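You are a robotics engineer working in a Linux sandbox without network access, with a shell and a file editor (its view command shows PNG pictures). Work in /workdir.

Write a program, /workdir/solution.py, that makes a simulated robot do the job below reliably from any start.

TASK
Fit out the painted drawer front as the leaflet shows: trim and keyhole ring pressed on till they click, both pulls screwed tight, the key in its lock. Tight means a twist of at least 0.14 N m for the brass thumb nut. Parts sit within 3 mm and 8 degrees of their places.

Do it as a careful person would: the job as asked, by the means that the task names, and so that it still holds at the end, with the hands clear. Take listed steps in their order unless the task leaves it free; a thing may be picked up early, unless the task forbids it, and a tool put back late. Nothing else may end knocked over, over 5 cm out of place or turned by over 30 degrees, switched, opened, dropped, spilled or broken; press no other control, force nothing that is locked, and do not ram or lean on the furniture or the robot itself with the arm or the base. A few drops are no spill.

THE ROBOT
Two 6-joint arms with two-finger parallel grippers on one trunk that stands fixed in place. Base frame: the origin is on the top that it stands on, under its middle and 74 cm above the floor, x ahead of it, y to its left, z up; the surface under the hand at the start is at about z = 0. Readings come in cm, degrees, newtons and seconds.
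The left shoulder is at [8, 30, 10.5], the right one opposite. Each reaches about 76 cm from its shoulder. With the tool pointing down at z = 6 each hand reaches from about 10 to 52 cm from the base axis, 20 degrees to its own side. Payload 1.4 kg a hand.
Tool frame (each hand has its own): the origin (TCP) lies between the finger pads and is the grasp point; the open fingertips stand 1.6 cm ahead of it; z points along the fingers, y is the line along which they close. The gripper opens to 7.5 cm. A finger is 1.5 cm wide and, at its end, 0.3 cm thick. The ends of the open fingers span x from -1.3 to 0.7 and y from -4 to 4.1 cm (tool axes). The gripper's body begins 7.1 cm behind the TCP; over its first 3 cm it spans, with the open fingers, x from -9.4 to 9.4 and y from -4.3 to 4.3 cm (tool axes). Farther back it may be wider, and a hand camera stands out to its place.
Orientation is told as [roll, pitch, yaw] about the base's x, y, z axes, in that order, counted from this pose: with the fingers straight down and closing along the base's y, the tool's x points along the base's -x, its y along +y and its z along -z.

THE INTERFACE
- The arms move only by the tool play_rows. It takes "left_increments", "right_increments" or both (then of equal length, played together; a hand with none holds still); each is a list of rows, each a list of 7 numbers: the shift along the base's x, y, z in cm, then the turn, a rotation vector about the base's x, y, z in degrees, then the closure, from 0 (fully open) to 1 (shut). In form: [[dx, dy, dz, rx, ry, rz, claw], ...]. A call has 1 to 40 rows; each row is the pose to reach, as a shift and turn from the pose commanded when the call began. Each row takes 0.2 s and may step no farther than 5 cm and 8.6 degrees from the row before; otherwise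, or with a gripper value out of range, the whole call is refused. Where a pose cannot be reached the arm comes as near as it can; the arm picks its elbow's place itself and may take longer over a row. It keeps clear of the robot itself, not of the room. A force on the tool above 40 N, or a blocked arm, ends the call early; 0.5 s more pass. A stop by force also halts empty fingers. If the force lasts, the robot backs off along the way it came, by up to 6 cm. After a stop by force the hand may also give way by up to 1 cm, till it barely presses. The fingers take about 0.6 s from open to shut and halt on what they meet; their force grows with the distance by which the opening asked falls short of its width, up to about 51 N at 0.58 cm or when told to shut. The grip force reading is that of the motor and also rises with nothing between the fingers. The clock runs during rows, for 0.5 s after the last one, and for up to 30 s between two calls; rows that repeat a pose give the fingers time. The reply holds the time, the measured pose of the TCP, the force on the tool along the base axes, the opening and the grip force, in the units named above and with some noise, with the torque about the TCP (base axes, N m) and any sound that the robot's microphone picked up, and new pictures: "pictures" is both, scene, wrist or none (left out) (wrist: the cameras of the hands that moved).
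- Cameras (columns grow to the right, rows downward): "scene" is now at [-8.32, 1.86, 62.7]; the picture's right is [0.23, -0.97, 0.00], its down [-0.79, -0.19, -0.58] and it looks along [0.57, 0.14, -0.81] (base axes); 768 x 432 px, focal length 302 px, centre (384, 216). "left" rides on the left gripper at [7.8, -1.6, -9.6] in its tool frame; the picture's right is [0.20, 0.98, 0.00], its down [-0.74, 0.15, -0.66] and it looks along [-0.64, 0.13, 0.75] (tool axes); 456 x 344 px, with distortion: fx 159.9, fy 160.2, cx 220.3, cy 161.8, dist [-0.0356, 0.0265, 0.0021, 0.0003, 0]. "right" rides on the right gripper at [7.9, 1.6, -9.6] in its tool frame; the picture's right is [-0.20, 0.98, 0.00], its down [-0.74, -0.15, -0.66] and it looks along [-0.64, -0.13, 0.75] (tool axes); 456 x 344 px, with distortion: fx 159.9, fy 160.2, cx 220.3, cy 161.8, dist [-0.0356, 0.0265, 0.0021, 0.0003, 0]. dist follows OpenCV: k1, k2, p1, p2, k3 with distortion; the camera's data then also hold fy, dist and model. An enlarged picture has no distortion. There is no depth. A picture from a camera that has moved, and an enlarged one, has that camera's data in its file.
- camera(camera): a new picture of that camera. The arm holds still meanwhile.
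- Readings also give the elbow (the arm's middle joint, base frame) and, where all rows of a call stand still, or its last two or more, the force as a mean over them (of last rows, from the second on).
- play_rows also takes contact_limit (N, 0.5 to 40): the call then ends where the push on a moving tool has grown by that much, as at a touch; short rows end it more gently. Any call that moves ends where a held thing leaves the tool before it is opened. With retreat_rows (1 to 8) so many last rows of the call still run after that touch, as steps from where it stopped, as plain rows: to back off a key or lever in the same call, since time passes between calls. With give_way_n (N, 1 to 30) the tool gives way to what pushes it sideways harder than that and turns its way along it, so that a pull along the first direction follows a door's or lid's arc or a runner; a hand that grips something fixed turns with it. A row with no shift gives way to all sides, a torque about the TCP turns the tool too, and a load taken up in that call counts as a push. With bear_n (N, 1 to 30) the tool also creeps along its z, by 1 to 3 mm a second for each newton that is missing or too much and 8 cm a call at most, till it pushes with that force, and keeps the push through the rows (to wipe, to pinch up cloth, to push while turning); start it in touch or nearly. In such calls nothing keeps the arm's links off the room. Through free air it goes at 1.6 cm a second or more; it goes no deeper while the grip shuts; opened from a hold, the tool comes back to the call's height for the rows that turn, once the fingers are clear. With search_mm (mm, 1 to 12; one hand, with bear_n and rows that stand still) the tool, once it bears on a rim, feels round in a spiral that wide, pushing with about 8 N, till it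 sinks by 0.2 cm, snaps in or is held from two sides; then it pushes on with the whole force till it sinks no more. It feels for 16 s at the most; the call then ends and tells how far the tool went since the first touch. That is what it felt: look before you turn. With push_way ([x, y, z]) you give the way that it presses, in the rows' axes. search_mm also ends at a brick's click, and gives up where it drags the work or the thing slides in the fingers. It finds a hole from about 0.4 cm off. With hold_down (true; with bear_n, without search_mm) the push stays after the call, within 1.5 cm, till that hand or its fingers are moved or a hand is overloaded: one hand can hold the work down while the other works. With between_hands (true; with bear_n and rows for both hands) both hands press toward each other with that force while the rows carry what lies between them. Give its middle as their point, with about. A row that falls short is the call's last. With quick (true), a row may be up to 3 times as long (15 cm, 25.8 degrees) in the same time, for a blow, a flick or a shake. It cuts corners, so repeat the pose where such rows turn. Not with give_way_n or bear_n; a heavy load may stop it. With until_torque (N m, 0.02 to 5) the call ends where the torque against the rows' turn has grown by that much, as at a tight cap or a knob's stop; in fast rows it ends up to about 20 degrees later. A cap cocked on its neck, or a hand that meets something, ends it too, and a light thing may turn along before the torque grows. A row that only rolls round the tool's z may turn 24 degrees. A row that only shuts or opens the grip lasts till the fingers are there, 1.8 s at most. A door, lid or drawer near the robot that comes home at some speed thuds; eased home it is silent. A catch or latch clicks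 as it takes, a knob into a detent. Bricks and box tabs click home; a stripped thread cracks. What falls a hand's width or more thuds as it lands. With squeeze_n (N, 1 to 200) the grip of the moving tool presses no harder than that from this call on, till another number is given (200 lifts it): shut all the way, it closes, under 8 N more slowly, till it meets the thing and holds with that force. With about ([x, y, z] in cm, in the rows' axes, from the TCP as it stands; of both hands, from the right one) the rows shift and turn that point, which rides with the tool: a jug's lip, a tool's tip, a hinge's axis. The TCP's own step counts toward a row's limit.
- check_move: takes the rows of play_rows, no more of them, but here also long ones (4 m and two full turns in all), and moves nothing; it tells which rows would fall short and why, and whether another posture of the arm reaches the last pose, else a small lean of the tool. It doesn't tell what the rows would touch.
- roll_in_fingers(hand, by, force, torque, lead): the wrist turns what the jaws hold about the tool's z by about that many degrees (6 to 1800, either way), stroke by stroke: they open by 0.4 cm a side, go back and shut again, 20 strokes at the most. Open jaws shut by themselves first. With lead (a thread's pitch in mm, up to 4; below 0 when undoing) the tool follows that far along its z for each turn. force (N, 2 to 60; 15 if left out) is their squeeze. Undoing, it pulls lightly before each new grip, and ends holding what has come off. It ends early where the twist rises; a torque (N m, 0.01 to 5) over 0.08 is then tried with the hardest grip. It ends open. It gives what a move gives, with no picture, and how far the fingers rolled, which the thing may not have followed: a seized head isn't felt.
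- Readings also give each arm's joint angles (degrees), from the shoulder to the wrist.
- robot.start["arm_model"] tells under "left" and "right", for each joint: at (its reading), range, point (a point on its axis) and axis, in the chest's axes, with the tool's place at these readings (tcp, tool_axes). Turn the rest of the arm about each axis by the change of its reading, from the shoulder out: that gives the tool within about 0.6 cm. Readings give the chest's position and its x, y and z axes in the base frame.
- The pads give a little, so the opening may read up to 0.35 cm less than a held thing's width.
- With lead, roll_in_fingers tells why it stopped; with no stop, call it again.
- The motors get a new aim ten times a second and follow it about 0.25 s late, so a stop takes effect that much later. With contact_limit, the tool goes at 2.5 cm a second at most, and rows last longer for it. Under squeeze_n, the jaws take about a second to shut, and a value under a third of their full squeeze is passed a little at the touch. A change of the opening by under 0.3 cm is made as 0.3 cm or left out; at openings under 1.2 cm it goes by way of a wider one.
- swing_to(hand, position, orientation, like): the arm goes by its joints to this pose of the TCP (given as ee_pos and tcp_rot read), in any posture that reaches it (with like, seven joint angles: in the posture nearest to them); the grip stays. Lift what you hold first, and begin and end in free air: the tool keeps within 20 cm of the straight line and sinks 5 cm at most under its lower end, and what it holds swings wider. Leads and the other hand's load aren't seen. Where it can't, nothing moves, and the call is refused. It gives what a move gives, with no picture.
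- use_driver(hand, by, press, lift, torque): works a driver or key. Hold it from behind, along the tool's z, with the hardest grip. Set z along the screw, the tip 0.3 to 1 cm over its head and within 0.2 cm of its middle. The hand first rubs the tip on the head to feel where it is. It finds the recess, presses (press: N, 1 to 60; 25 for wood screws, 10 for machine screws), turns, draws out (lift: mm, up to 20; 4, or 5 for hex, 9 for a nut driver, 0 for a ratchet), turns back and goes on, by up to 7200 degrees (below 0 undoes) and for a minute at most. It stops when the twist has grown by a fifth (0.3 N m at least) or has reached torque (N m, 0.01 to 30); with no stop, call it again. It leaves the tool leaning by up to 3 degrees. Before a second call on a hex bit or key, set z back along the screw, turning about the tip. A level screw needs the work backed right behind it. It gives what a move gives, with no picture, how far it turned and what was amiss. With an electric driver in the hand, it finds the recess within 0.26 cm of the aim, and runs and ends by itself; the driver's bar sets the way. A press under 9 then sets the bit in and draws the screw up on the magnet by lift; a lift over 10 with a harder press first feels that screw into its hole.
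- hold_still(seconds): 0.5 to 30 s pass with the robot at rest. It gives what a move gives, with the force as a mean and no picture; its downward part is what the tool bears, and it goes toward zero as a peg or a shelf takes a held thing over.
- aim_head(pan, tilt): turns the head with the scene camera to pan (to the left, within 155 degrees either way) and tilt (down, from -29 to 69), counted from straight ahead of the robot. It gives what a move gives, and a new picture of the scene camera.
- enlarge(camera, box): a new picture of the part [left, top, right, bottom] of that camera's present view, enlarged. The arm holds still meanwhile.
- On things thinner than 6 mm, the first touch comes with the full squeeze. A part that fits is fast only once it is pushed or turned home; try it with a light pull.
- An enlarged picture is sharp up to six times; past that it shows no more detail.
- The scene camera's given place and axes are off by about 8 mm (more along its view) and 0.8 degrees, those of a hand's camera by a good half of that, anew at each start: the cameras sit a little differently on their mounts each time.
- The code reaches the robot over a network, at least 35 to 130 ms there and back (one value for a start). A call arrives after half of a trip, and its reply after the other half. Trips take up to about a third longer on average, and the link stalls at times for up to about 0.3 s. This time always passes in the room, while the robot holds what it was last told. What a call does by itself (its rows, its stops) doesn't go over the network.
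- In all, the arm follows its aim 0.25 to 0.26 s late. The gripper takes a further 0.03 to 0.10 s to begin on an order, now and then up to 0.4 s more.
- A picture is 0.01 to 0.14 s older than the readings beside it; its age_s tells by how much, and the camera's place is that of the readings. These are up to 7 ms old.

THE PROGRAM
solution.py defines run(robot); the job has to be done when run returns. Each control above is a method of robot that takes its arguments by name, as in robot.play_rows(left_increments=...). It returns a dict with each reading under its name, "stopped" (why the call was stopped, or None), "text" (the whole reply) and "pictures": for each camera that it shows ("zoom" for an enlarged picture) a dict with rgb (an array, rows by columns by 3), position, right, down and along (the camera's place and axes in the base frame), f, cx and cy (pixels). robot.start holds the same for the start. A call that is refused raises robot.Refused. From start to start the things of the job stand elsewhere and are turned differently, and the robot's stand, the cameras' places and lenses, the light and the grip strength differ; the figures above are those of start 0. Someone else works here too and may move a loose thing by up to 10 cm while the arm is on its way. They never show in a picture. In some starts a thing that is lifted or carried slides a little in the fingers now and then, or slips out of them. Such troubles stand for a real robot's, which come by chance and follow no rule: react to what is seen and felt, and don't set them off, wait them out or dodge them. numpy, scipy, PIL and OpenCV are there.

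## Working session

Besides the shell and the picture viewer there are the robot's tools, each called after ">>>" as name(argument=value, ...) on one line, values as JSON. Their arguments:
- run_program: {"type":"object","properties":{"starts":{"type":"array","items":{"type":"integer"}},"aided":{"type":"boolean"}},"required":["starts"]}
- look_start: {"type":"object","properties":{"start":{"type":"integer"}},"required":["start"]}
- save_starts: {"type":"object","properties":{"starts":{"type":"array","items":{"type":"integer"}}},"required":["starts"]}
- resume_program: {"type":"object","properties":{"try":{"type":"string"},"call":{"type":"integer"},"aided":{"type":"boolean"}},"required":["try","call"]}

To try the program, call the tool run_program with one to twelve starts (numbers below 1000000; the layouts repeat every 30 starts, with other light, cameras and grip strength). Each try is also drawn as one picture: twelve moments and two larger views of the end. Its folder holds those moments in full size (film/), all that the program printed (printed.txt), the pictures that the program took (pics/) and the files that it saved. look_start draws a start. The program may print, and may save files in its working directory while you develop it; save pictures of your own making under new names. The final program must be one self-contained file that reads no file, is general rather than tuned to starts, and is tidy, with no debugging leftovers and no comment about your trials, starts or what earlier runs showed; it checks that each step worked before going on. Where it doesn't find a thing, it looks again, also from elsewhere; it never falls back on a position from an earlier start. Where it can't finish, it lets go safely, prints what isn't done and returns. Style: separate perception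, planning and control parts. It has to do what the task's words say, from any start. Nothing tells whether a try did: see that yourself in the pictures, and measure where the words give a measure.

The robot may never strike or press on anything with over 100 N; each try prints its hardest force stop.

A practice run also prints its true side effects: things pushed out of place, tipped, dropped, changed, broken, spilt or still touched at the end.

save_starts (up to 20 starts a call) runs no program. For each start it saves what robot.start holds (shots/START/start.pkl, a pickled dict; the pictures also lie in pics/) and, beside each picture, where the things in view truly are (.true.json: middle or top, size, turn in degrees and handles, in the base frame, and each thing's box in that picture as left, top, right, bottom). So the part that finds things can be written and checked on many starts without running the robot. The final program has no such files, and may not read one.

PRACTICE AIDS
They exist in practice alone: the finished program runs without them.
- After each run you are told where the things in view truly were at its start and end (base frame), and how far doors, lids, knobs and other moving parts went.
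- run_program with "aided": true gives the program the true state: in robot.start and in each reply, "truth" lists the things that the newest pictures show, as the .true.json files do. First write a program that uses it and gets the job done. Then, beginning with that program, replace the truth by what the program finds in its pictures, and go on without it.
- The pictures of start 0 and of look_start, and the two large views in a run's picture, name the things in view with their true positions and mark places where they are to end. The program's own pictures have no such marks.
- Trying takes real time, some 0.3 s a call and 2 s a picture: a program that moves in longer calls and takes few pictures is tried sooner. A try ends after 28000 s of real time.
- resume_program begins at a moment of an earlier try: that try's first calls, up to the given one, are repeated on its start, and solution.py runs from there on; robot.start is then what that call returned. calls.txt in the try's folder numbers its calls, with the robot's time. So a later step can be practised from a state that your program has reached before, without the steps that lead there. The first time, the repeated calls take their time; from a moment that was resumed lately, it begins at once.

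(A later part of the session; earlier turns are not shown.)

>>> run_program(starts=[0], aided=true)

```text
start 0: the program ran to its end; ended at 3 s after 14 calls; force stops 0; side effects: none; picture: runs/004_start0/film.png
truly, at the start (base frame, cm): brass back plate middle [22.0, 36.5, 2.9], turned -90.0 degrees; brass bail pull middle [28.1, 35.5, 2.2], turned -90.0 degrees; brass back plate middle [22.0, -32.5, 2.9], turned -90.0 degrees; brass bail pull middle [28.1, -31.5, 2.2], turned -90.0 degrees; drawer key middle [49.5, -36.5, 4.3], turned -90.0 degrees; long moulding middle [43.8, 2.0, 2.1], turned -90.0 degrees; short moulding middle [40.0, 31.0, 2.1], turned -90.0 degrees; left carved leaf middle [35.6, 39.8, 2.0], turned 154.0 degrees; corner rosette middle [42.9, 25.6, 2.1], turned 111.0 degrees; corner rosette middle [49.3, 33.5, 2.1], turned -90.0 degrees; brass thumb nut middle [44.5, 35.5, 2.6], turned 90.0 degrees; brass thumb nut middle [27.9, 46.6, 1.1], turned 173.0 degrees; long moulding middle [48.6, 2.0, 2.1], turned -90.0 degrees; short moulding middle [14.6, -20.5, 0.7], turned -170.0 degrees; right carved leaf middle [38.1, -38.1, 2.0], turned -33.0 degrees; corner rosette middle [44.0, -24.0, 2.1], turned 53.0 degrees
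truly, at the end (base frame, cm): brass back plate middle [22.0, 36.5, 2.9], turned -90.0 degrees; brass bail pull middle [28.1, 35.5, 2.2], turned -90.0 degrees; brass back plate middle [22.0, -32.5, 2.9], turned -90.0 degrees; brass bail pull middle [28.1, -31.5, 2.2], turned -90.0 degrees; drawer key middle [49.5, -36.5, 4.3], turned -90.0 degrees; long moulding middle [43.8, 2.0, 2.1], turned -90.0 degrees; short moulding middle [40.0, 31.0, 2.1], turned -90.0 degrees; left carved leaf middle [35.6, 39.8, 2.0], turned 154.0 degrees; corner rosette middle [42.9, 25.6, 2.1], turned 111.0 degrees; corner rosette middle [49.3, 33.5, 2.1], turned -90.0 degrees; brass thumb nut middle [44.5, 35.5, 2.6], turned 90.0 degrees; brass thumb nut middle [27.9, 46.6, 1.1], turned 173.0 degrees; long moulding middle [48.6, 2.0, 2.1], turned -90.0 degrees; short moulding middle [14.6, -20.5, 0.7], turned -170.0 degrees; right carved leaf middle [38.1, -38.1, 2.0], turned -33.0 degrees; corner rosette middle [44.0, -24.0, 2.1], turned 53.0 degrees
```

```bash
cd /workdir; ls runs/004_start0/pics; python3 - <<'EOF'
from PIL import Image
d='runs/004_start0/pics/'
ims=[Image.open(d+f'{i:03d}_zoom.png') for i in range(3,9)]
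print([i.size for i in ims])
W=Image.new('RGB',(1536,432*3))
for k,i in enumerate(ims): W.paste(i,((k%2)*768,(k//2)*432))
W.save('pics/leaflet.png')
EOF
```

```text
000_left.json
000_left.png
000_right.json
000_right.png
000_scene.json
000_scene.png
001_scene.json
001_scene.png
002_zoom.json
002_zoom.png
003_zoom.json
003_zoom.png
004_zoom.json
004_zoom.png
005_zoom.json
005_zoom.png
006_zoom.json
006_zoom.png
007_zoom.json
007_zoom.png
008_zoom.json
008_zoom.png
009_scene.json
009_scene.png
010_zoom.json
010_zoom.png
011_zoom.json
011_zoom.png
012_zoom.json
012_zoom.png
013_zoom.json
013_zoom.png
014_zoom.json
014_zoom.png
[(768, 432), (768, 432), (768, 432), (768, 432), (768, 432), (768, 432)]
```

View /workdir/pics/leaflet.png

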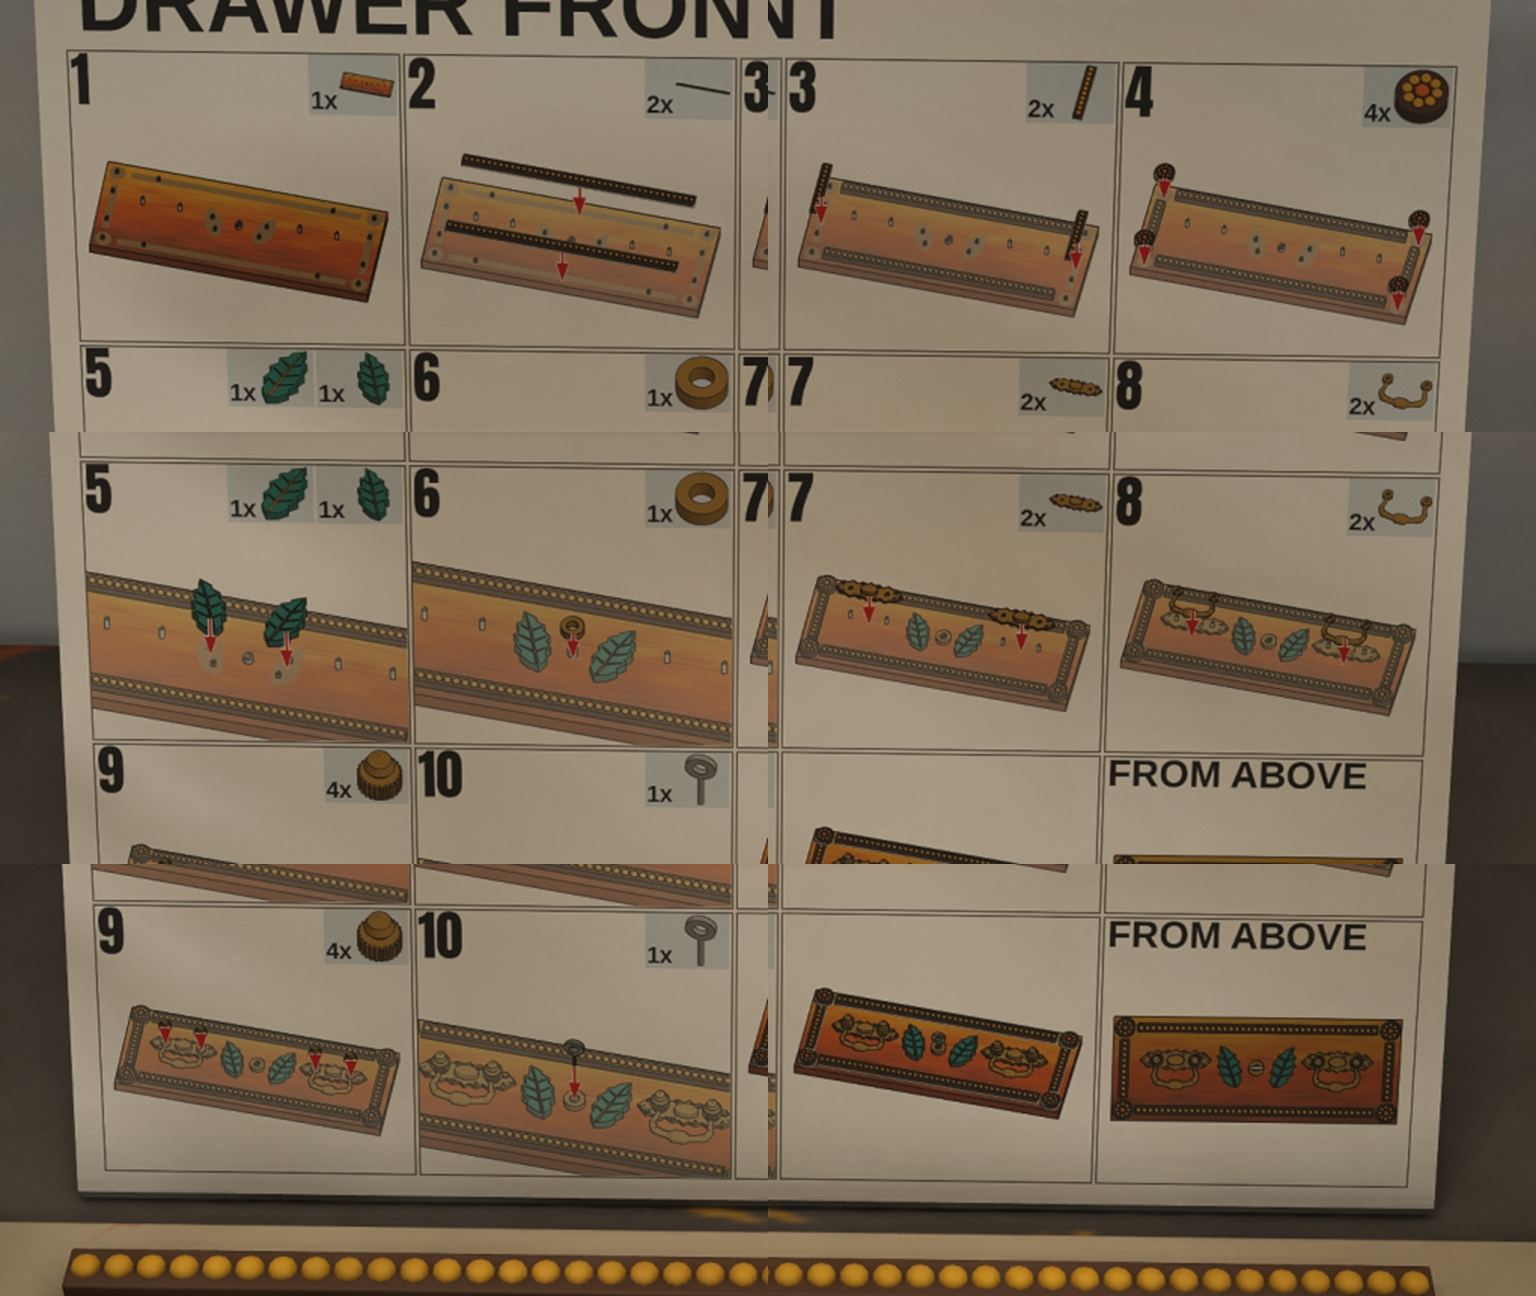

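```bash
cd /workdir; python3 - <<'EOF'
from PIL import Image
d='runs/004_start0/pics/'
ims=[Image.open(d+'009_scene.png')]+[Image.open(d+f'{i:03d}_zoom.png') for i in range(10,15)]
W=Image.new('RGB',(1536,432*3))
for k,i in enumerate(ims): W.paste(i,((k%2)*768,(k//2)*432))
W.save('pics/board.png')
EOF
```

```text
(no output)
```

View /workdir/pics/board.png

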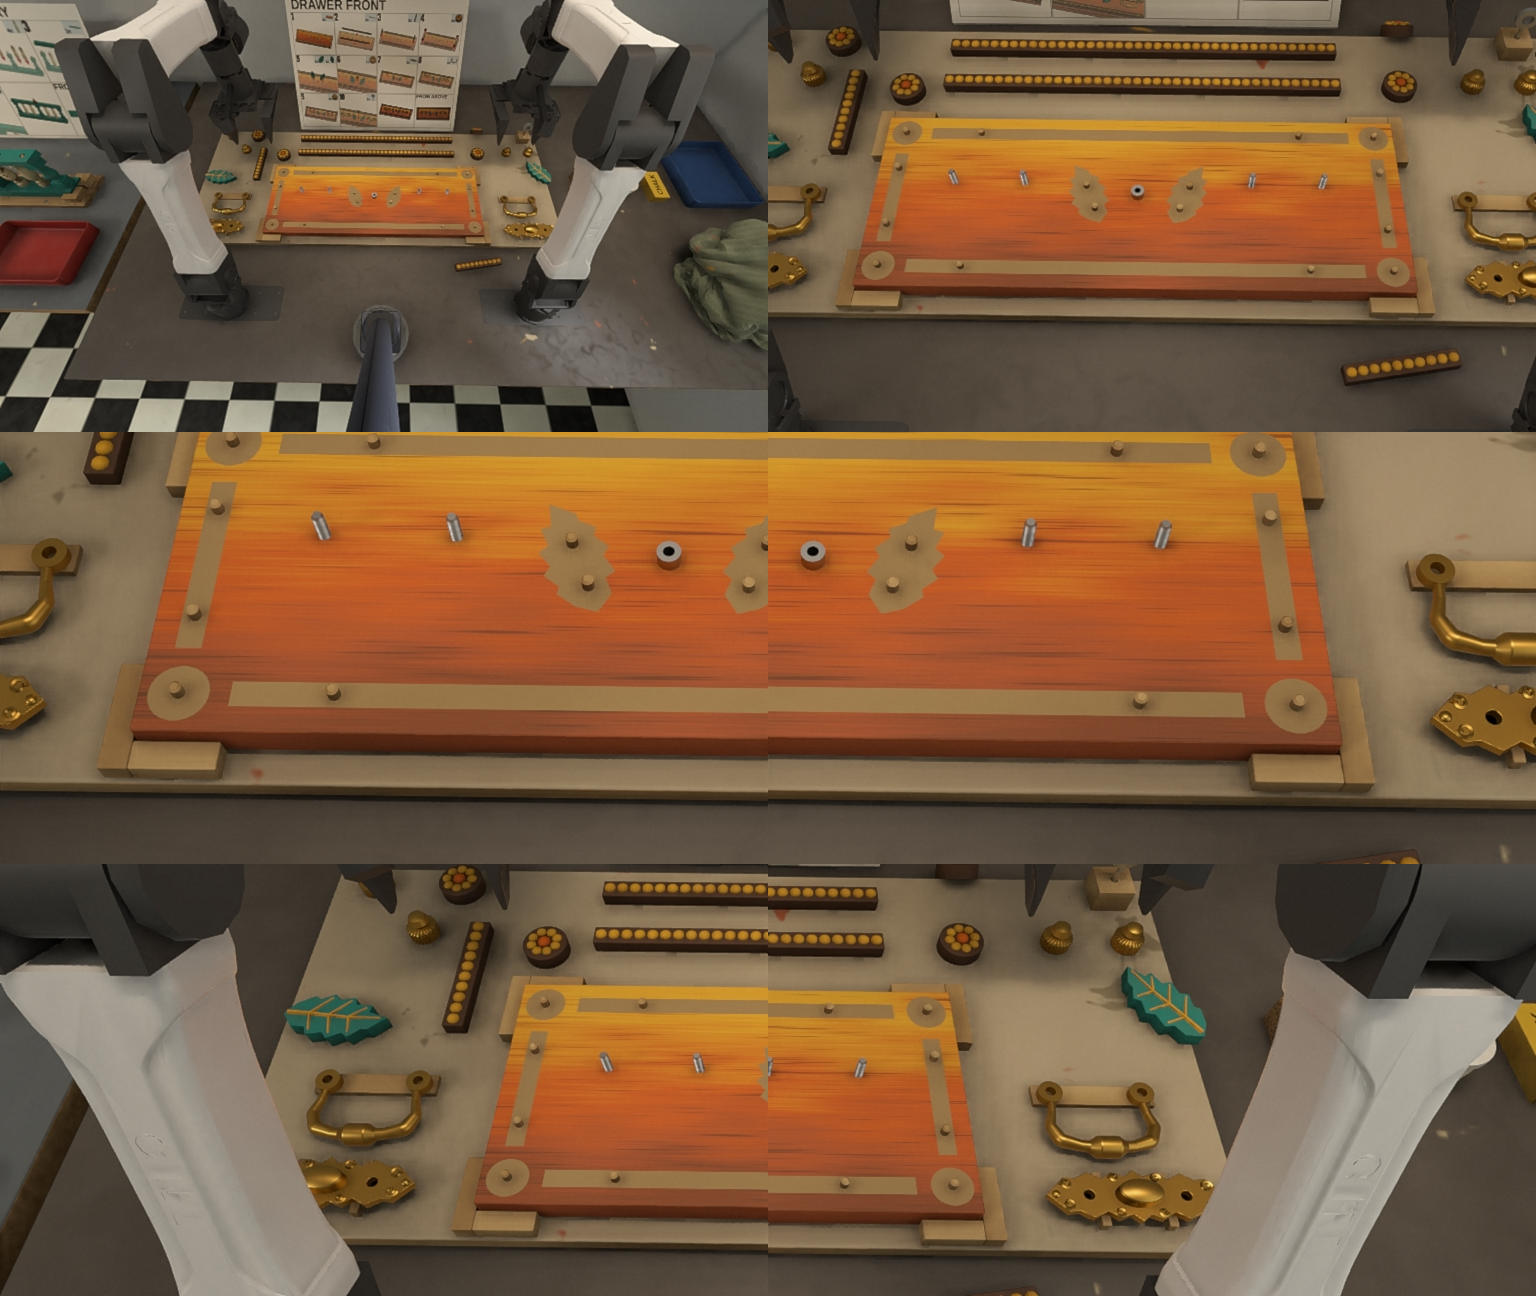

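```bash
cd /workdir; python3 - <<'EOF'
from PIL import Image
import pickle
W=Image.new('RGB',(1536,432*3))
for k,s in enumerate([4,5,11,14,17,18]):
    d=pickle.load(open(f'shots/{s}/start.pkl','rb'))
    W.paste(Image.fromarray(d['pictures']['scene']['rgb']),((k%2)*768,(k//2)*432))
W.save('pics/var.png')
for s in range(20):
    d=pickle.load(open(f'shots/{s}/start.pkl','rb'))
    p=d['pictures']
    print(s,d['left_ee_pos'],d['right_ee_pos'],d['head pan, tilt'],p['scene']['f'],p['left']['f'],p['left']['cx'],p['right']['f'],p['right']['dist'][:2], p['scene']['rgb'].mean((0,1)).round(),p['left']['rgb'].shape)
EOF
pip list 2>/dev/null | head -40; which gcc cc g++
```

```text
0 [39.85, 29.62, 11.23] [39.79, -29.67, 11.92] [13.6, 54.3] 301.9 159.9 220.3 159.9 [-0.0356  0.0265] [103.  92.  78.] (344, 456, 3)
1 [23.78, 60.92, 11.01] [39.89, -29.63, 11.88] [15.3, 57.7] 331.6 159.9 220.3 159.9 [-0.0356  0.0265] [97. 85. 74.] (344, 456, 3)
2 [39.74, 29.6, 11.25] [39.78, -29.62, 11.97] [-3.3, 59.0] 269.0 159.9 220.3 159.9 [-0.0356  0.0265] [102.  95.  89.] (344, 456, 3)
3 [21.7, 51.22, 11.01] [39.86, -29.6, 11.72] [4.0, 47.1] 307.9 159.9 220.3 159.9 [-0.0356  0.0265] [95. 85. 73.] (344, 456, 3)
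4 [20.38, 62.57, 11.12] [39.88, -29.58, 11.91] [32.5, 55.6] 269.6 159.9 220.3 159.9 [-0.0356  0.0265] [108. 104.  96.] (344, 456, 3)
5 [39.8, 29.62, 11.23] [20.44, -62.48, 11.79] [-15.5, 51.2] 292.2 159.9 220.3 159.9 [-0.0356  0.0265] [101.  87.  76.] (344, 456, 3)
6 [20.44, 62.41, 11.01] [39.92, -29.61, 11.81] [28.2, 57.6] 282.9 159.9 220.3 159.9 [-0.0356  0.0265] [123. 114. 105.] (344, 456, 3)
7 [39.78, 29.57, 11.21] [39.88, -29.65, 11.86] [16.6, 57.5] 355.5 159.9 220.3 159.9 [-0.0356  0.0265] [114. 102.  92.] (344, 456, 3)
8 [39.53, 29.66, 11.05] [40.03, -29.67, 11.64] [15.6, 60.8] 265.9 159.9 220.3 159.9 [-0.0356  0.0265] [100.  95.  85.] (344, 456, 3)
9 [39.71, 29.59, 11.27] [39.82, -29.66, 11.91] [9.1, 59.3] 313.3 159.9 220.3 159.9 [-0.0356  0.0265] [105.  97.  87.] (344, 456, 3)
10 [25.59, 59.71, 9.6] [39.91, -29.94, 11.87] [12.0, 53.2] 341.4 159.9 220.3 159.9 [-0.0356  0.0265] [93. 82. 70.] (344, 456, 3)
11 [23.48, 61.09, 11.14] [39.88, -29.65, 11.88] [7.1, 58.3] 279.4 159.9 220.3 159.9 [-0.0356  0.0265] [105.  96.  86.] (344, 456, 3)
12 [39.68, 29.62, 11.21] [39.93, -29.59, 11.87] [4.2, 58.3] 355.2 159.9 220.3 159.9 [-0.0356  0.0265] [111.  99.  86.] (344, 456, 3)
13 [39.73, 29.57, 11.06] [39.86, -29.58, 11.73] [21.9, 59.2] 341.4 159.9 220.3 159.9 [-0.0356  0.0265] [95. 86. 76.] (344, 456, 3)
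14 [39.8, 29.6, 11.37] [39.67, -29.6, 12.08] [5.6, 50.7] 332.6 159.9 220.3 159.9 [-0.0356  0.0265] [118. 110. 101.] (344, 456, 3)
15 [39.93, 29.55, 11.15] [39.82, -29.6, 11.94] [7.2, 56.1] 333.7 159.9 220.3 159.9 [-0.0356  0.0265] [108.  94.  80.] (344, 456, 3)
16 [21.6, 51.45, 11.29] [39.82, -29.73, 11.95] [6.7, 50.1] 277.1 159.9 220.3 159.9 [-0.0356  0.0265] [104.  91.  79.] (344, 456, 3)
17 [20.07, 62.75, 11.48] [39.52, -29.59, 12.36] [20.1, 60.0] 319.9 159.9 220.3 159.9 [-0.0356  0.0265] [101.  88.  76.] (344, 456, 3)
18 [39.83, 29.57, 12.42] [39.42, -29.61, 12.41] [9.4, 53.7] 353.3 159.9 220.3 159.9 [-0.0356  0.0265] [100.  92.  84.] (344, 456, 3)
19 [19.33, 52.84, 11.46] [39.91, -29.61, 11.92] [13.7, 55.0] 313.8 159.9 220.3 159.9 [-0.0356  0.0265] [104.  95.  85.] (344, 456, 3)which: no gcc in (/usr/local/sbin:/usr/local/bin:/usr/sbin:/usr/bin:/sbin:/bin)
which: no cc in (/usr/local/sbin:/usr/local/bin:/usr/sbin:/usr/bin:/sbin:/bin)
which: no g++ in (/usr/local/sbin:/usr/local/bin:/usr/sbin:/usr/bin:/sbin:/bin)
```

View /workdir/pics/var.png

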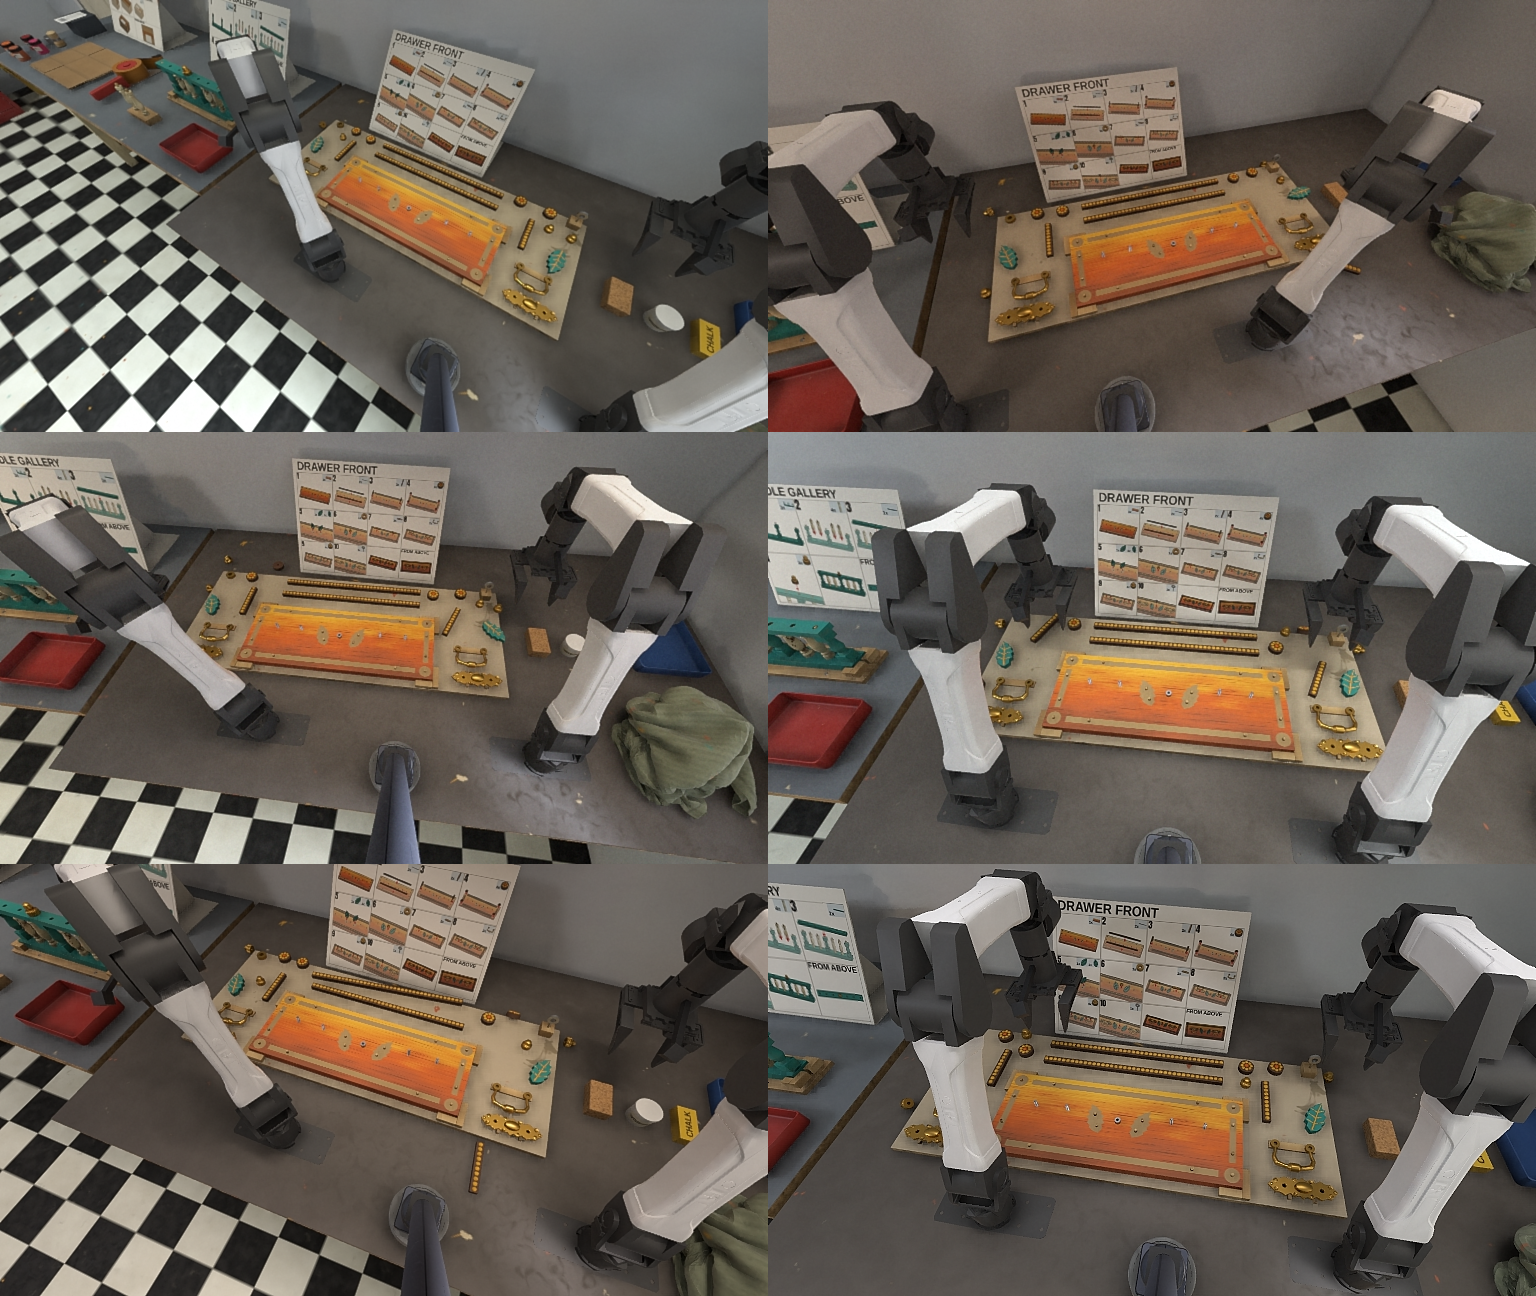

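```bash
mkdir -p /workdir/dev; cd /workdir; cat > dev/base.py <<'EOF'
import numpy as np, pickle, time
from scipy.spatial.transform import Rotation as Rot
R_DOWN = np.diag([-1.0, 1.0, -1.0])
def rv(v): return Rot.from_rotvec(np.radians(v)).as_matrix()
def logR(R): return np.degrees(Rot.from_matrix(R).as_rotvec())
def rpy(a): return Rot.from_euler('xyz', a, degrees=True).as_matrix() @ R_DOWN
def T(R=np.eye(3), p=(0,0,0)):
    M=np.eye(4); M[:3,:3]=R; M[:3,3]=p; return M
def inv(M): return T(M[:3,:3].T, -M[:3,:3].T@M[:3,3])
J=[0,1,3,4,5,6]
class Kin:
    def __init__(s, start, side):
        m=start['arm_model'][side]
        s.q0=np.array(m['at'])[J]; s.lim=np.array(m['range'])[J]
        c=np.array(start['chest position'])
        s.pt=np.array(m['point'])[J]+c; s.ax=np.array(m['axis'])[J]; s.ax/=np.linalg.norm(s.ax,axis=1)[:,None]
        s.T0=T(Rot.from_matrix(np.array(m['tool_axes']).T).as_matrix(), np.array(m['tcp'])+c)
    def fk(s,q,jac=False):
        M=np.eye(4); A=[];P=[]
        for i in range(6):
            A.append(M[:3,:3]@s.ax[i]); P.append(M[:3,:3]@s.pt[i]+M[:3,3])
            R=rv(s.ax[i]*(q[i]-s.q0[i])); M=M@T(R,s.pt[i]-R@s.pt[i])
        M=M@s.T0
        if not jac: return M
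        A=np.array(A);P=np.array(P)
        return M, np.vstack([np.radians(np.cross(A,M[:3,3]-P)).T, A.T]),A,P
    def ik(s,G,q=None):
        q=np.array([0,25,76,79,90,0.]) if q is None else np.array(q,float)
        for it in range(100):
            M,Jc,_,_=s.fk(q,True)
            e=np.r_[G[:3,3]-M[:3,3], logR(G[:3,:3]@M[:3,:3].T)]
            if np.abs(e).max()<1e-3: return q,True
            d=np.linalg.solve(Jc.T@Jc+1e-3*np.eye(6),Jc.T@e)
            d*=min(1,15/np.abs(d).max())
            q=np.clip(q+d,s.lim[:,0],s.lim[:,1])
        return q,False
class Rec:
    def __init__(s,robot): s.r=robot; s.log=[('start',{},robot.start)]; s.last=robot.start; s.start=robot.start
    def __getattr__(s,n):
        f=getattr(s.r,n)
        def g(**k):
            t=time.time(); o=f(**k); o['_wall']=time.time()-t; s.log.append((n,k,o))
            if 'left_ee_pos' in o: s.last=o
            return o
        return g
    def save(s): pickle.dump(s.log,open('log.pkl','wb'))
class Hand:
    def __init__(s,rob,side):
        s.rob=rob; s.side=side; s.kin=Kin(rob.start,side); s.claw=0.0
    def pose(s): r=s.rob.last; return T(rpy(r[s.side+'_tcp_rot']), r[s.side+'_ee_pos'])
    def q(s): return np.array(s.rob.last[s.side+'_joint angles'])[J]
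    def rows(s,rows,**k): return s.rob.play_rows(**{s.side+'_increments':[list(map(float,r)) for r in rows]},**k)
    def go(s,G,step=3.0,astep=7.0,**k):
        M=s.pose(); dp=G[:3,3]-M[:3,3]; dr=logR(G[:3,:3]@M[:3,:3].T)
        n=int(max(1,np.ceil(np.linalg.norm(dp)/step),np.ceil(np.linalg.norm(dr)/astep)))
        return s.rows([np.r_[dp*i/n,dr*i/n,s.claw] for i in range(1,n+1)],**k)
    def err(s,G):
        M=s.pose(); return np.r_[M[:3,3]-G[:3,3],logR(M[:3,:3]@G[:3,:3].T)]
EOF
cat > solution.py <<'EOF'
import sys,os
sys.path.insert(0,'/workdir/dev')
from base import *
np.set_printoptions(precision=2,suppress=True,linewidth=150)
def run(robot):
    print(os.getcwd())
    rob=Rec(robot)
    try:
        for side,sg in (('left',1),('right',-1)):
            h=Hand(rob,side)
            home=h.pose()
            for p,a in [((36,20,14),(0,0,0)),((34,10,12),(0,0,-30)),((31,2,10),(0,0,-60)),((31,2,10),(0,0,10)),((24,15,9),(0,0,-90)),((30,24,9),(0,0,-90)),((38,18,10),(0,-20,0)),((32,12,10),(20,0,0)),((28,14,16),(0,25,0)),((33,24,9),(0,0,60))]:
                G=T(rpy(np.array(a)*[sg,1,sg]),np.array(p)*[1,sg,1])
                print(side,p,a,h.kin.ik(G))
                r=h.go(G); print('  e1',h.err(G),r['stopped'],r['t'],r['_wall'],r[side+'_contact_force'])
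                r=h.go(G,pictures='wrist'); print('  e2',h.err(G),r['stopped'],r['t'],r['_wall'],r[side+'_contact_force'])
                M=h.kin.fk(h.q()); print('  fk',h.err(M))
            h.go(home)
    finally: rob.save()
EOF
```

```text
(no output)
```

>>> run_program(starts=[8], aided=true)

```text
start 8: the program ran to its end; ended at 64 s after 42 calls; force stops 0; side effects: none; picture: runs/005_start8/film.png
truly, at the start (base frame, cm): brass back plate middle [22.0, 36.5, 2.9], turned -90.0 degrees; brass bail pull middle [28.1, 35.5, 2.2], turned -90.0 degrees; brass back plate middle [22.0, -32.5, 2.9], turned -90.0 degrees; brass bail pull middle [28.1, -31.5, 2.2], turned -90.0 degrees; drawer key middle [49.5, -36.5, 4.3], turned -90.0 degrees; long moulding middle [43.8, 2.0, 2.1], turned -90.0 degrees; short moulding middle [40.0, 31.0, 2.1], turned -90.0 degrees; left carved leaf middle [37.3, 40.5, 2.0], turned -90.0 degrees; corner rosette middle [48.5, 27.0, 2.1], turned -90.0 degrees; corner rosette middle [49.3, 33.5, 2.1], turned -90.0 degrees; brass thumb nut middle [50.2, 45.3, 1.2], turned 27.0 degrees; long moulding middle [48.6, 2.0, 2.1], turned -90.0 degrees; short moulding middle [40.0, -27.0, 2.1], turned -90.0 degrees; right carved leaf middle [37.3, -36.5, 2.0], turned -90.0 degrees; corner rosette middle [48.5, -23.0, 2.1], turned -90.0 degrees; corner rosette middle [49.3, -29.5, 2.1], turned -90.0 degrees
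truly, at the end (base frame, cm): brass back plate middle [22.0, 36.5, 2.9], turned -90.0 degrees; brass bail pull middle [28.1, 35.5, 2.2], turned -90.0 degrees; brass back plate middle [22.0, -32.5, 2.9], turned -90.0 degrees; brass bail pull middle [28.1, -31.5, 2.2], turned -90.0 degrees; drawer key middle [49.5, -36.5, 4.3], turned -90.0 degrees; long moulding middle [43.8, 2.0, 2.1], turned -90.0 degrees; short moulding middle [40.0, 31.0, 2.1], turned -90.0 degrees; left carved leaf middle [37.3, 40.5, 2.0], turned -90.0 degrees; corner rosette middle [48.5, 27.0, 2.1], turned -90.0 degrees; corner rosette middle [49.3, 33.5, 2.1], turned -90.0 degrees; brass thumb nut middle [14.9, 41.1, 0.9], turned 25.0 degrees; brass thumb nut middle [50.2, 45.3, 1.2], turned 27.0 degrees; long moulding middle [48.6, 2.0, 2.1], turned -90.0 degrees; short moulding middle [40.0, -27.0, 2.1], turned -90.0 degrees; right carved leaf middle [37.3, -36.5, 2.0], turned -90.0 degrees; corner rosette middle [48.5, -23.0, 2.1], turned -90.0 degrees
(0, 0, -60) (array([ 49.49,  33.75,  66.46,  79.79,  90.  , -10.52]), True)
  e1 [ 0.14  0.02  0.02 -0.05 -0.09 -0.2 ] None 38.1 0.9707372188568115 [1.7, 1.0, 0.1]
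  e2 [ 0.   -0.05 -0.23 -0.4   0.11  0.1 ] None 39.1 0.868704080581665 [2.6, 2.8, 1.0]
  fk [ 0.02  0.01 -0.03 -0.03 -0.07  0.01]
right (31, 2, 10) (0, 0, 10) (array([42.89, 29.01, 73.79, 77.21, 90.  , 52.89]), True)
  e1 [-0.19  0.04 -0.14 -0.16  0.23  0.8 ] None 42.0 1.5232994556427002 [3.0, 2.1, -0.2]
  e2 [-0.07 -0.06 -0.12 -0.24  0.35 -0.2 ] None 42.8 0.8032612800598145 [0.0, 0.3, 0.7]
  fk [-0.   -0.02 -0.01  0.02  0.06  0.01]
right (24, 15, 9) (0, 0, -90) (array([ 47.17,  -1.03, 113.64,  67.39,  90.  , -42.84]), True)
  e1 [ 0.21 -0.01  0.2   0.11  1.   -0.7 ] None 46.5 2.054177761077881 [1.1, 2.5, 0.1]
  e2 [-0.1   0.03  0.04  0.1   0.    0.3 ] None 47.3 1.0907540321350098 [0.6, 1.2, 0.2]
  fk [-0.04 -0.02 -0.04 -0.05 -0.    0.  ]
right (30, 24, 9) (0, 0, -90) (array([ 23.44,  -1.71, 114.31,  67.41,  90.  , -66.56]), True)
  e1 [-0.1  -0.1   0.11  0.   -0.3   0.2 ] None 48.8 0.8136935234069824 [-0.7, 0.3, -1.0]
  e2 [-0.03 -0.02 -0.06  0.    0.    0.  ] None 49.6 0.8299624919891357 [-2.1, -0.8, -0.3]
  fk [ 0.01  0.02 -0.01 -0.    0.    0.01]
right (38, 18, 10) (0, -20, 0) (array([ 21.53,   7.08, 102.53,  51.69,  97.21,  20.33]), True)
  e1 [-0.07  0.06 -0.03 -0.    0.2   0.1 ] None 53.1 1.921558141708374 [0.6, 0.0, 0.7]
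  e2 [ 0.02  0.03 -0.01  0.    0.1   0.  ] None 53.9 0.8653116226196289 [-0.5, -0.3, -0.8]
  fk [-0.03 -0.01 -0.05 -0.09  0.06 -0.04]
right (32, 12, 10) (20, 0, 0) (array([ 37.94,  29.33,  75.99,  87.3 , 105.65,  39.67]), True)
  e1 [ 0.37  0.12  0.05  0.4  -1.3   0.1 ] None 55.6 1.0554239749908447 [-2.1, -2.4, -1.0]
  e2 [ 0.42  0.2  -0.12  0.5  -1.    0.1 ] None 56.4 0.9629900455474854 [0.6, 0.1, 0.4]
  fk [-0.01 -0.01 -0.    0.01  0.    0.02]
right (28, 14, 16) (0, 25, 0) (array([25.88, 29.59, 65.41, 88.  , 79.37, 23.74]), False)
  e1 [  4.43   2.2   -6.12 -19.21 -25.76   4.19] None 57.2 0.5578503608703613 [0.0, -0.5, 0.9]
  e2 [  4.05   2.12  -6.28 -18.7  -24.36   4.11] None 58.0 0.8615450859069824 [-0.2, 0.4, -0.5]
  fk [ 0.    0.01 -0.05 -0.05  0.05 -0.1 ]
right (33, 24, 9) (0, 0, 60) (array([  4.29,   5.08, 107.3 ,  67.62,  90.  ,  64.29]), True)
  e1 [-0.43 -0.41  0.21  0.05  1.3   0.51] None 60.5 1.5466368198394775 [1.3, 0.6, 1.1]
  e2 [ 0.01 -0.08  0.04  0.58 -0.01 -0.  ] None 61.3 1.0049967765808105 [-0.3, -0.5, 0.5]
  fk [-0.01 -0.   -0.04 -0.03  0.05  0.  ]
```

```bash
cd /workdir; ls runs/005_start8; head -42 runs/005_start8/printed.txt; python3 - <<'EOF'
import pickle
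from PIL import Image
L=pickle.load(open('runs/005_start8/log.pkl','rb'))
print(L[2][2]['text']); print([k for k in L[2][2]])
ims=[]
for n,k,o in L[1:]:
    if o.get('pictures'):
        for c,p in o['pictures'].items(): ims.append(p['rgb'])
print(len(ims))
W=Image.new('RGB',(456*3,344*4))
for k,i in enumerate(ims[:12]): W.paste(Image.fromarray(i),((k%3)*456,(k//3)*344))
W.save('pics/w.png')
seen={}
for n,k,o in L:
    for t in o.get('truth',[]) or []:
        seen[(t['name'],tuple(t['centre']))]=t
for t in seen.values(): print({k:v for k,v in t.items() if k!='box'})
EOF
```

```text
calls.txt
film
film.png
log.pkl
pics
printed.txt
solution.py
/workdir/runs/005_start8
left (36, 20, 14) (0, 0, 0) (array([16.21, 19.31, 78.53, 82.17, 90.  , 16.2 ]), True)
  e1 [-0.02  0.02 -0.34 -0.2   0.6  -0.3 ] None 1.4 0.857264518737793 [-0.5, -0.5, -0.7]
  e2 [-0.02 -0.02  0.06  0.   -0.2   0.3 ] None 2.2 0.8840005397796631 [-0.2, 0.6, -0.4]
  fk [-0.01 -0.01 -0.02  0.06  0.   -0.01]
left (34, 10, 12) (0, 0, -30) (array([34.92, 26.14, 73.5 , 80.37, 90.  ,  4.91]), True)
  e1 [-0.02  0.05  0.4  -0.2  -0.35  0.1 ] None 3.8 0.9792799949645996 [-3.0, 2.7, -2.1]
  e2 [ 0.09  0.12  0.03 -0.05 -0.09  0.4 ] None 4.7 0.8891854286193848 [-2.0, 0.9, -1.4]
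  fk [-0.01 -0.04 -0.    0.01  0.01 -0.01]
left (31, 2, 10) (0, 0, -60) (array([ 49.48,  33.78,  66.42,  79.82,  90.  , -10.53]), True)
  e1 [-0.02 -0.05 -0.04  0.1  -0.17 -0.4 ] None 6.3 1.0085391998291016 [-0.3, 2.1, 0.0]
  e2 [-0.03 -0.04 -0.01  0.05 -0.09 -0.2 ] None 7.1 1.2018191814422607 [0.7, 0.0, 0.3]
  fk [-0.01  0.   -0.   -0.01  0.   -0.01]
left (31, 2, 10) (0, 0, 10) (array([42.88, 29.  , 73.79, 77.22, 89.99, 52.88]), True)
  e1 [-0.09 -0.04 -0.25  0.05  0.31 -0.4 ] None 9.9 1.7262110710144043 [1.1, -1.8, 0.6]
  e2 [ 0.02 -0.02 -0.24  0.14  0.33  0.3 ] None 10.8 0.8648896217346191 [0.2, 0.2, 0.2]
  fk [-0.01 -0.02 -0.01  0.02  0.06 -0.01]
left (24, 15, 9) (0, 0, -90) (array([ 47.16,  -0.99, 113.6 ,  67.41,  89.99, -42.84]), True)
  e1 [ 0.19  0.02  0.38 -0.6   0.3   0.5 ] None 14.5 2.0965287685394287 [1.8, -1.9, 0.8]
  e2 [-0.08 -0.03  0.14 -0.1   0.3  -0.2 ] None 15.3 0.8878152370452881 [-0.1, -0.7, 0.3]
  fk [-0.04 -0.   -0.03  0.04  0.02 -0.01]
left (30, 24, 9) (0, 0, -90) (array([ 23.45,  -1.67, 114.26,  67.42,  89.99, -66.56]), True)
  e1 [-0.1   0.   -0.11  0.3  -0.   -0.2 ] None 16.8 0.7759659290313721 [-0.9, 0.1, -0.7]
  e2 [ 0.    0.04 -0.03  0.1  -0.1   0.2 ] None 17.6 0.79833984375 [0.5, -0.3, -0.1]
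  fk [ 0.01 -0.01  0.01  0.01 -0.05 -0.01]
left (38, 18, 10) (0, -20, 0) (array([ 21.51,   7.08, 102.52,  51.7 ,  97.2 ,  20.32]), True)
  e1 [-0.06  0.06  0.03  0.09 -0.1  -0.17] None 21.0 1.770552158355713 [1.3, 0.9, 0.2]
  e2 [ 0.02 -0.02  0.01 -0.09 -0.    0.17] None 21.9 0.8528132438659668 [-0.8, 0.9, -1.0]
  fk [ 0.   -0.01 -0.03 -0.03  0.   -0.02]
left (32, 12, 10) (20, 0, 0) (array([ 37.93,  29.34,  75.97,  87.32, 105.65,  39.67]), True)
  e1 [ 0.13  0.09  0.04 -0.1  -0.3  -0.  ] None 23.5 0.867631196975708 [0.7, -0.1, -0.2]
  e2 [ 0.07 -0.03 -0.05  0.3   0.2  -0.1 ] None 24.3 0.8415482044219971 [-0.6, 0.4, 0.0]
  fk [0.   0.01 0.   0.01 0.05 0.06]
left (28, 14, 16) (0, 25, 0) (array([25.87, 29.62, 65.35, 88.  , 79.37, 23.72]), False)
  e1 [  3.85  -2.06  -6.12  18.78 -23.41  -4.61] None 25.1 0.472567081451416 [0.0, -0.9, -0.6]
  e2 [  3.68  -1.9   -5.92  18.07 -22.75  -4.03] None 26.0 0.8431591987609863 [0.9, -1.1, -0.5]
  fk [-0.02  0.01  0.01  0.06  0.   -0.02]
left (33, 24, 9) (0, 0, 60) (array([  4.28,   5.07, 107.3 ,  67.64,  89.99,  64.28]), True)
  e1 [-0.06  0.04  0.14  0.32  0.16 -0.6 ] None 28.5 1.2669861316680908 [1.4, -1.1, 0.7]
  e2 [-0.07  0.02 -0.04 -0.24 -0.21  0.1 ] None 29.3 1.0225117206573486 [2.0, 0.1, 0.2]
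  fk [ 0.   -0.02 -0.01 -0.03 -0.01 -0.11]
right (36, 20, 14) (0, 0, 0) (array([16.22, 19.29, 78.56, 82.15, 90.  , 16.22]), True)
t: 2.2
left_ee_pos: [35.98, 19.98, 14.06]
left_tcp_rot: [0.0, -0.2, 0.3]
left_contact_force: [-0.2, 0.6, -0.4]
left_moment: [0.0, 0.02, 0.01]
left_finger_gap: 7.5
left_grasp_force: 0.1
left_joint angles: [16.2, 19.1, 0.0, 78.6, 82.1, 90.0, 16.5]
left_elbow: [16.19, 27.0, 35.4]
right_ee_pos: [40.03, -29.65, 11.63]
right_tcp_rot: [0.4, 1.4, 0.3]
right_contact_force: [0.5, 0.4, 0.2]
right_moment: [0.04, 0.0, 0.01]
right_finger_gap: 7.5
right_grasp_force: 0.0
right_joint angles: [0.4, 26.5, 0.0, 74.0, 80.8, 89.6, 0.1]
right_elbow: [19.8, -29.89, 34.1]
left joints allow a turn about the tool's z of: [140.0, -100.0]
chest position: [0.01, -0.0, 10.51]
chest axes: [[1.0, 0.0, 0.0], [0.0, 1.0, 0.0], [0.0, 0.0, 1.0]]
head pan, tilt: [15.6, 60.8]
['stopped', 'text', 't', 'left_ee_pos', 'left_tcp_rot', 'left_contact_force', 'left_moment', 'left_finger_gap', 'left_grasp_force', 'left_joint angles', 'left_elbow', 'right_ee_pos', 'right_tcp_rot', 'right_contact_force', 'right_moment', 'right_finger_gap', 'right_grasp_force', 'right_joint angles', 'right_elbow', "left joints allow a turn about the tool's z of", 'chest position', 'chest axes', 'head pan, tilt', 'truth', 'pictures', '_wall']
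20
{'name': 'brass back plate', 'centre': [22.0, 36.5, 2.9], 'size': [12.0, 3.8, 1.4], 'yaw': -90.0, 'tilt': 0, 'foot_top_z': [2.2, 3.7]}
{'name': 'brass bail pull', 'centre': [28.1, 35.5, 2.2], 'size': [8.7, 5.9, 1.6], 'yaw': -90.0, 'tilt': 0, 'foot_top_z': [1.4, 3.0]}
{'name': 'brass back plate', 'centre': [22.0, -32.5, 2.9], 'size': [12.0, 3.8, 1.4], 'yaw': -90.0, 'tilt': 0, 'foot_top_z': [2.2, 3.7]}
{'name': 'brass bail pull', 'centre': [28.1, -31.5, 2.2], 'size': [8.7, 5.9, 1.6], 'yaw': -90.0, 'tilt': 0, 'foot_top_z': [1.4, 3.0]}
{'name': 'drawer key', 'centre': [49.5, -36.5, 4.3], 'size': [2.4, 0.5, 5.8], 'yaw': -90.0, 'tilt': 0, 'foot_top_z': [1.4, 7.2]}
{'name': 'long moulding', 'centre': [43.8, 2.0, 2.1], 'size': [40.0, 1.6, 1.4], 'yaw': -90.0, 'tilt': 0, 'foot_top_z': [1.4, 2.8]}
{'name': 'short moulding', 'centre': [40.0, 31.0, 2.1], 'size': [1.6, 10.0, 1.4], 'yaw': -90.0, 'tilt': 0, 'foot_top_z': [1.4, 2.8]}
{'name': 'left carved leaf', 'centre': [37.3, 40.5, 2.0], 'size': [4.1, 6.7, 1.3], 'yaw': -90.0, 'tilt': 0, 'foot_top_z': [1.4, 2.7]}
{'name': 'corner rosette', 'centre': [48.5, 27.0, 2.1], 'size': [3.4, 3.4, 1.4], 'yaw': -90.0, 'tilt': 0, 'foot_top_z': [1.4, 2.9]}
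{'name': 'corner rosette', 'centre': [49.3, 33.5, 2.1], 'size': [3.4, 3.4, 1.4], 'yaw': -90.0, 'tilt': 0, 'foot_top_z': [1.4, 2.9]}
{'name': 'brass thumb nut', 'centre': [50.2, 45.3, 1.2], 'size': [2.2, 2.2, 2.4], 'yaw': 27.0, 'tilt': 0, 'foot_top_z': [0.0, 2.4]}
{'name': 'long moulding', 'centre': [48.6, 2.0, 2.1], 'size': [40.0, 1.6, 1.4], 'yaw': -90.0, 'tilt': 0, 'foot_top_z': [1.4, 2.8]}
{'name': 'short moulding', 'centre': [40.0, -27.0, 2.1], 'size': [1.6, 10.0, 1.4], 'yaw': -90.0, 'tilt': 0, 'foot_top_z': [1.4, 2.8]}
{'name': 'right carved leaf', 'centre': [37.3, -36.5, 2.0], 'size': [4.1, 6.7, 1.3], 'yaw': -90.0, 'tilt': 0, 'foot_top_z': [1.4, 2.7]}
{'name': 'corner rosette', 'centre': [48.5, -23.0, 2.1], 'size': [3.4, 3.4, 1.4], 'yaw': -90.0, 'tilt': 0, 'foot_top_z': [1.4, 2.9]}
{'name': 'corner rosette', 'centre': [49.3, -29.5, 2.1], 'size': [3.4, 3.4, 1.4], 'yaw': -90.0, 'tilt': 0, 'foot_top_z': [1.4, 2.9]}
{'name': 'brass thumb nut', 'centre': [14.9, 41.1, 0.9], 'size': [2.2, 2.2, 2.4], 'yaw': 25.0, 'tilt': 120, 'foot_top_z': [-1.0, 2.9]}
```

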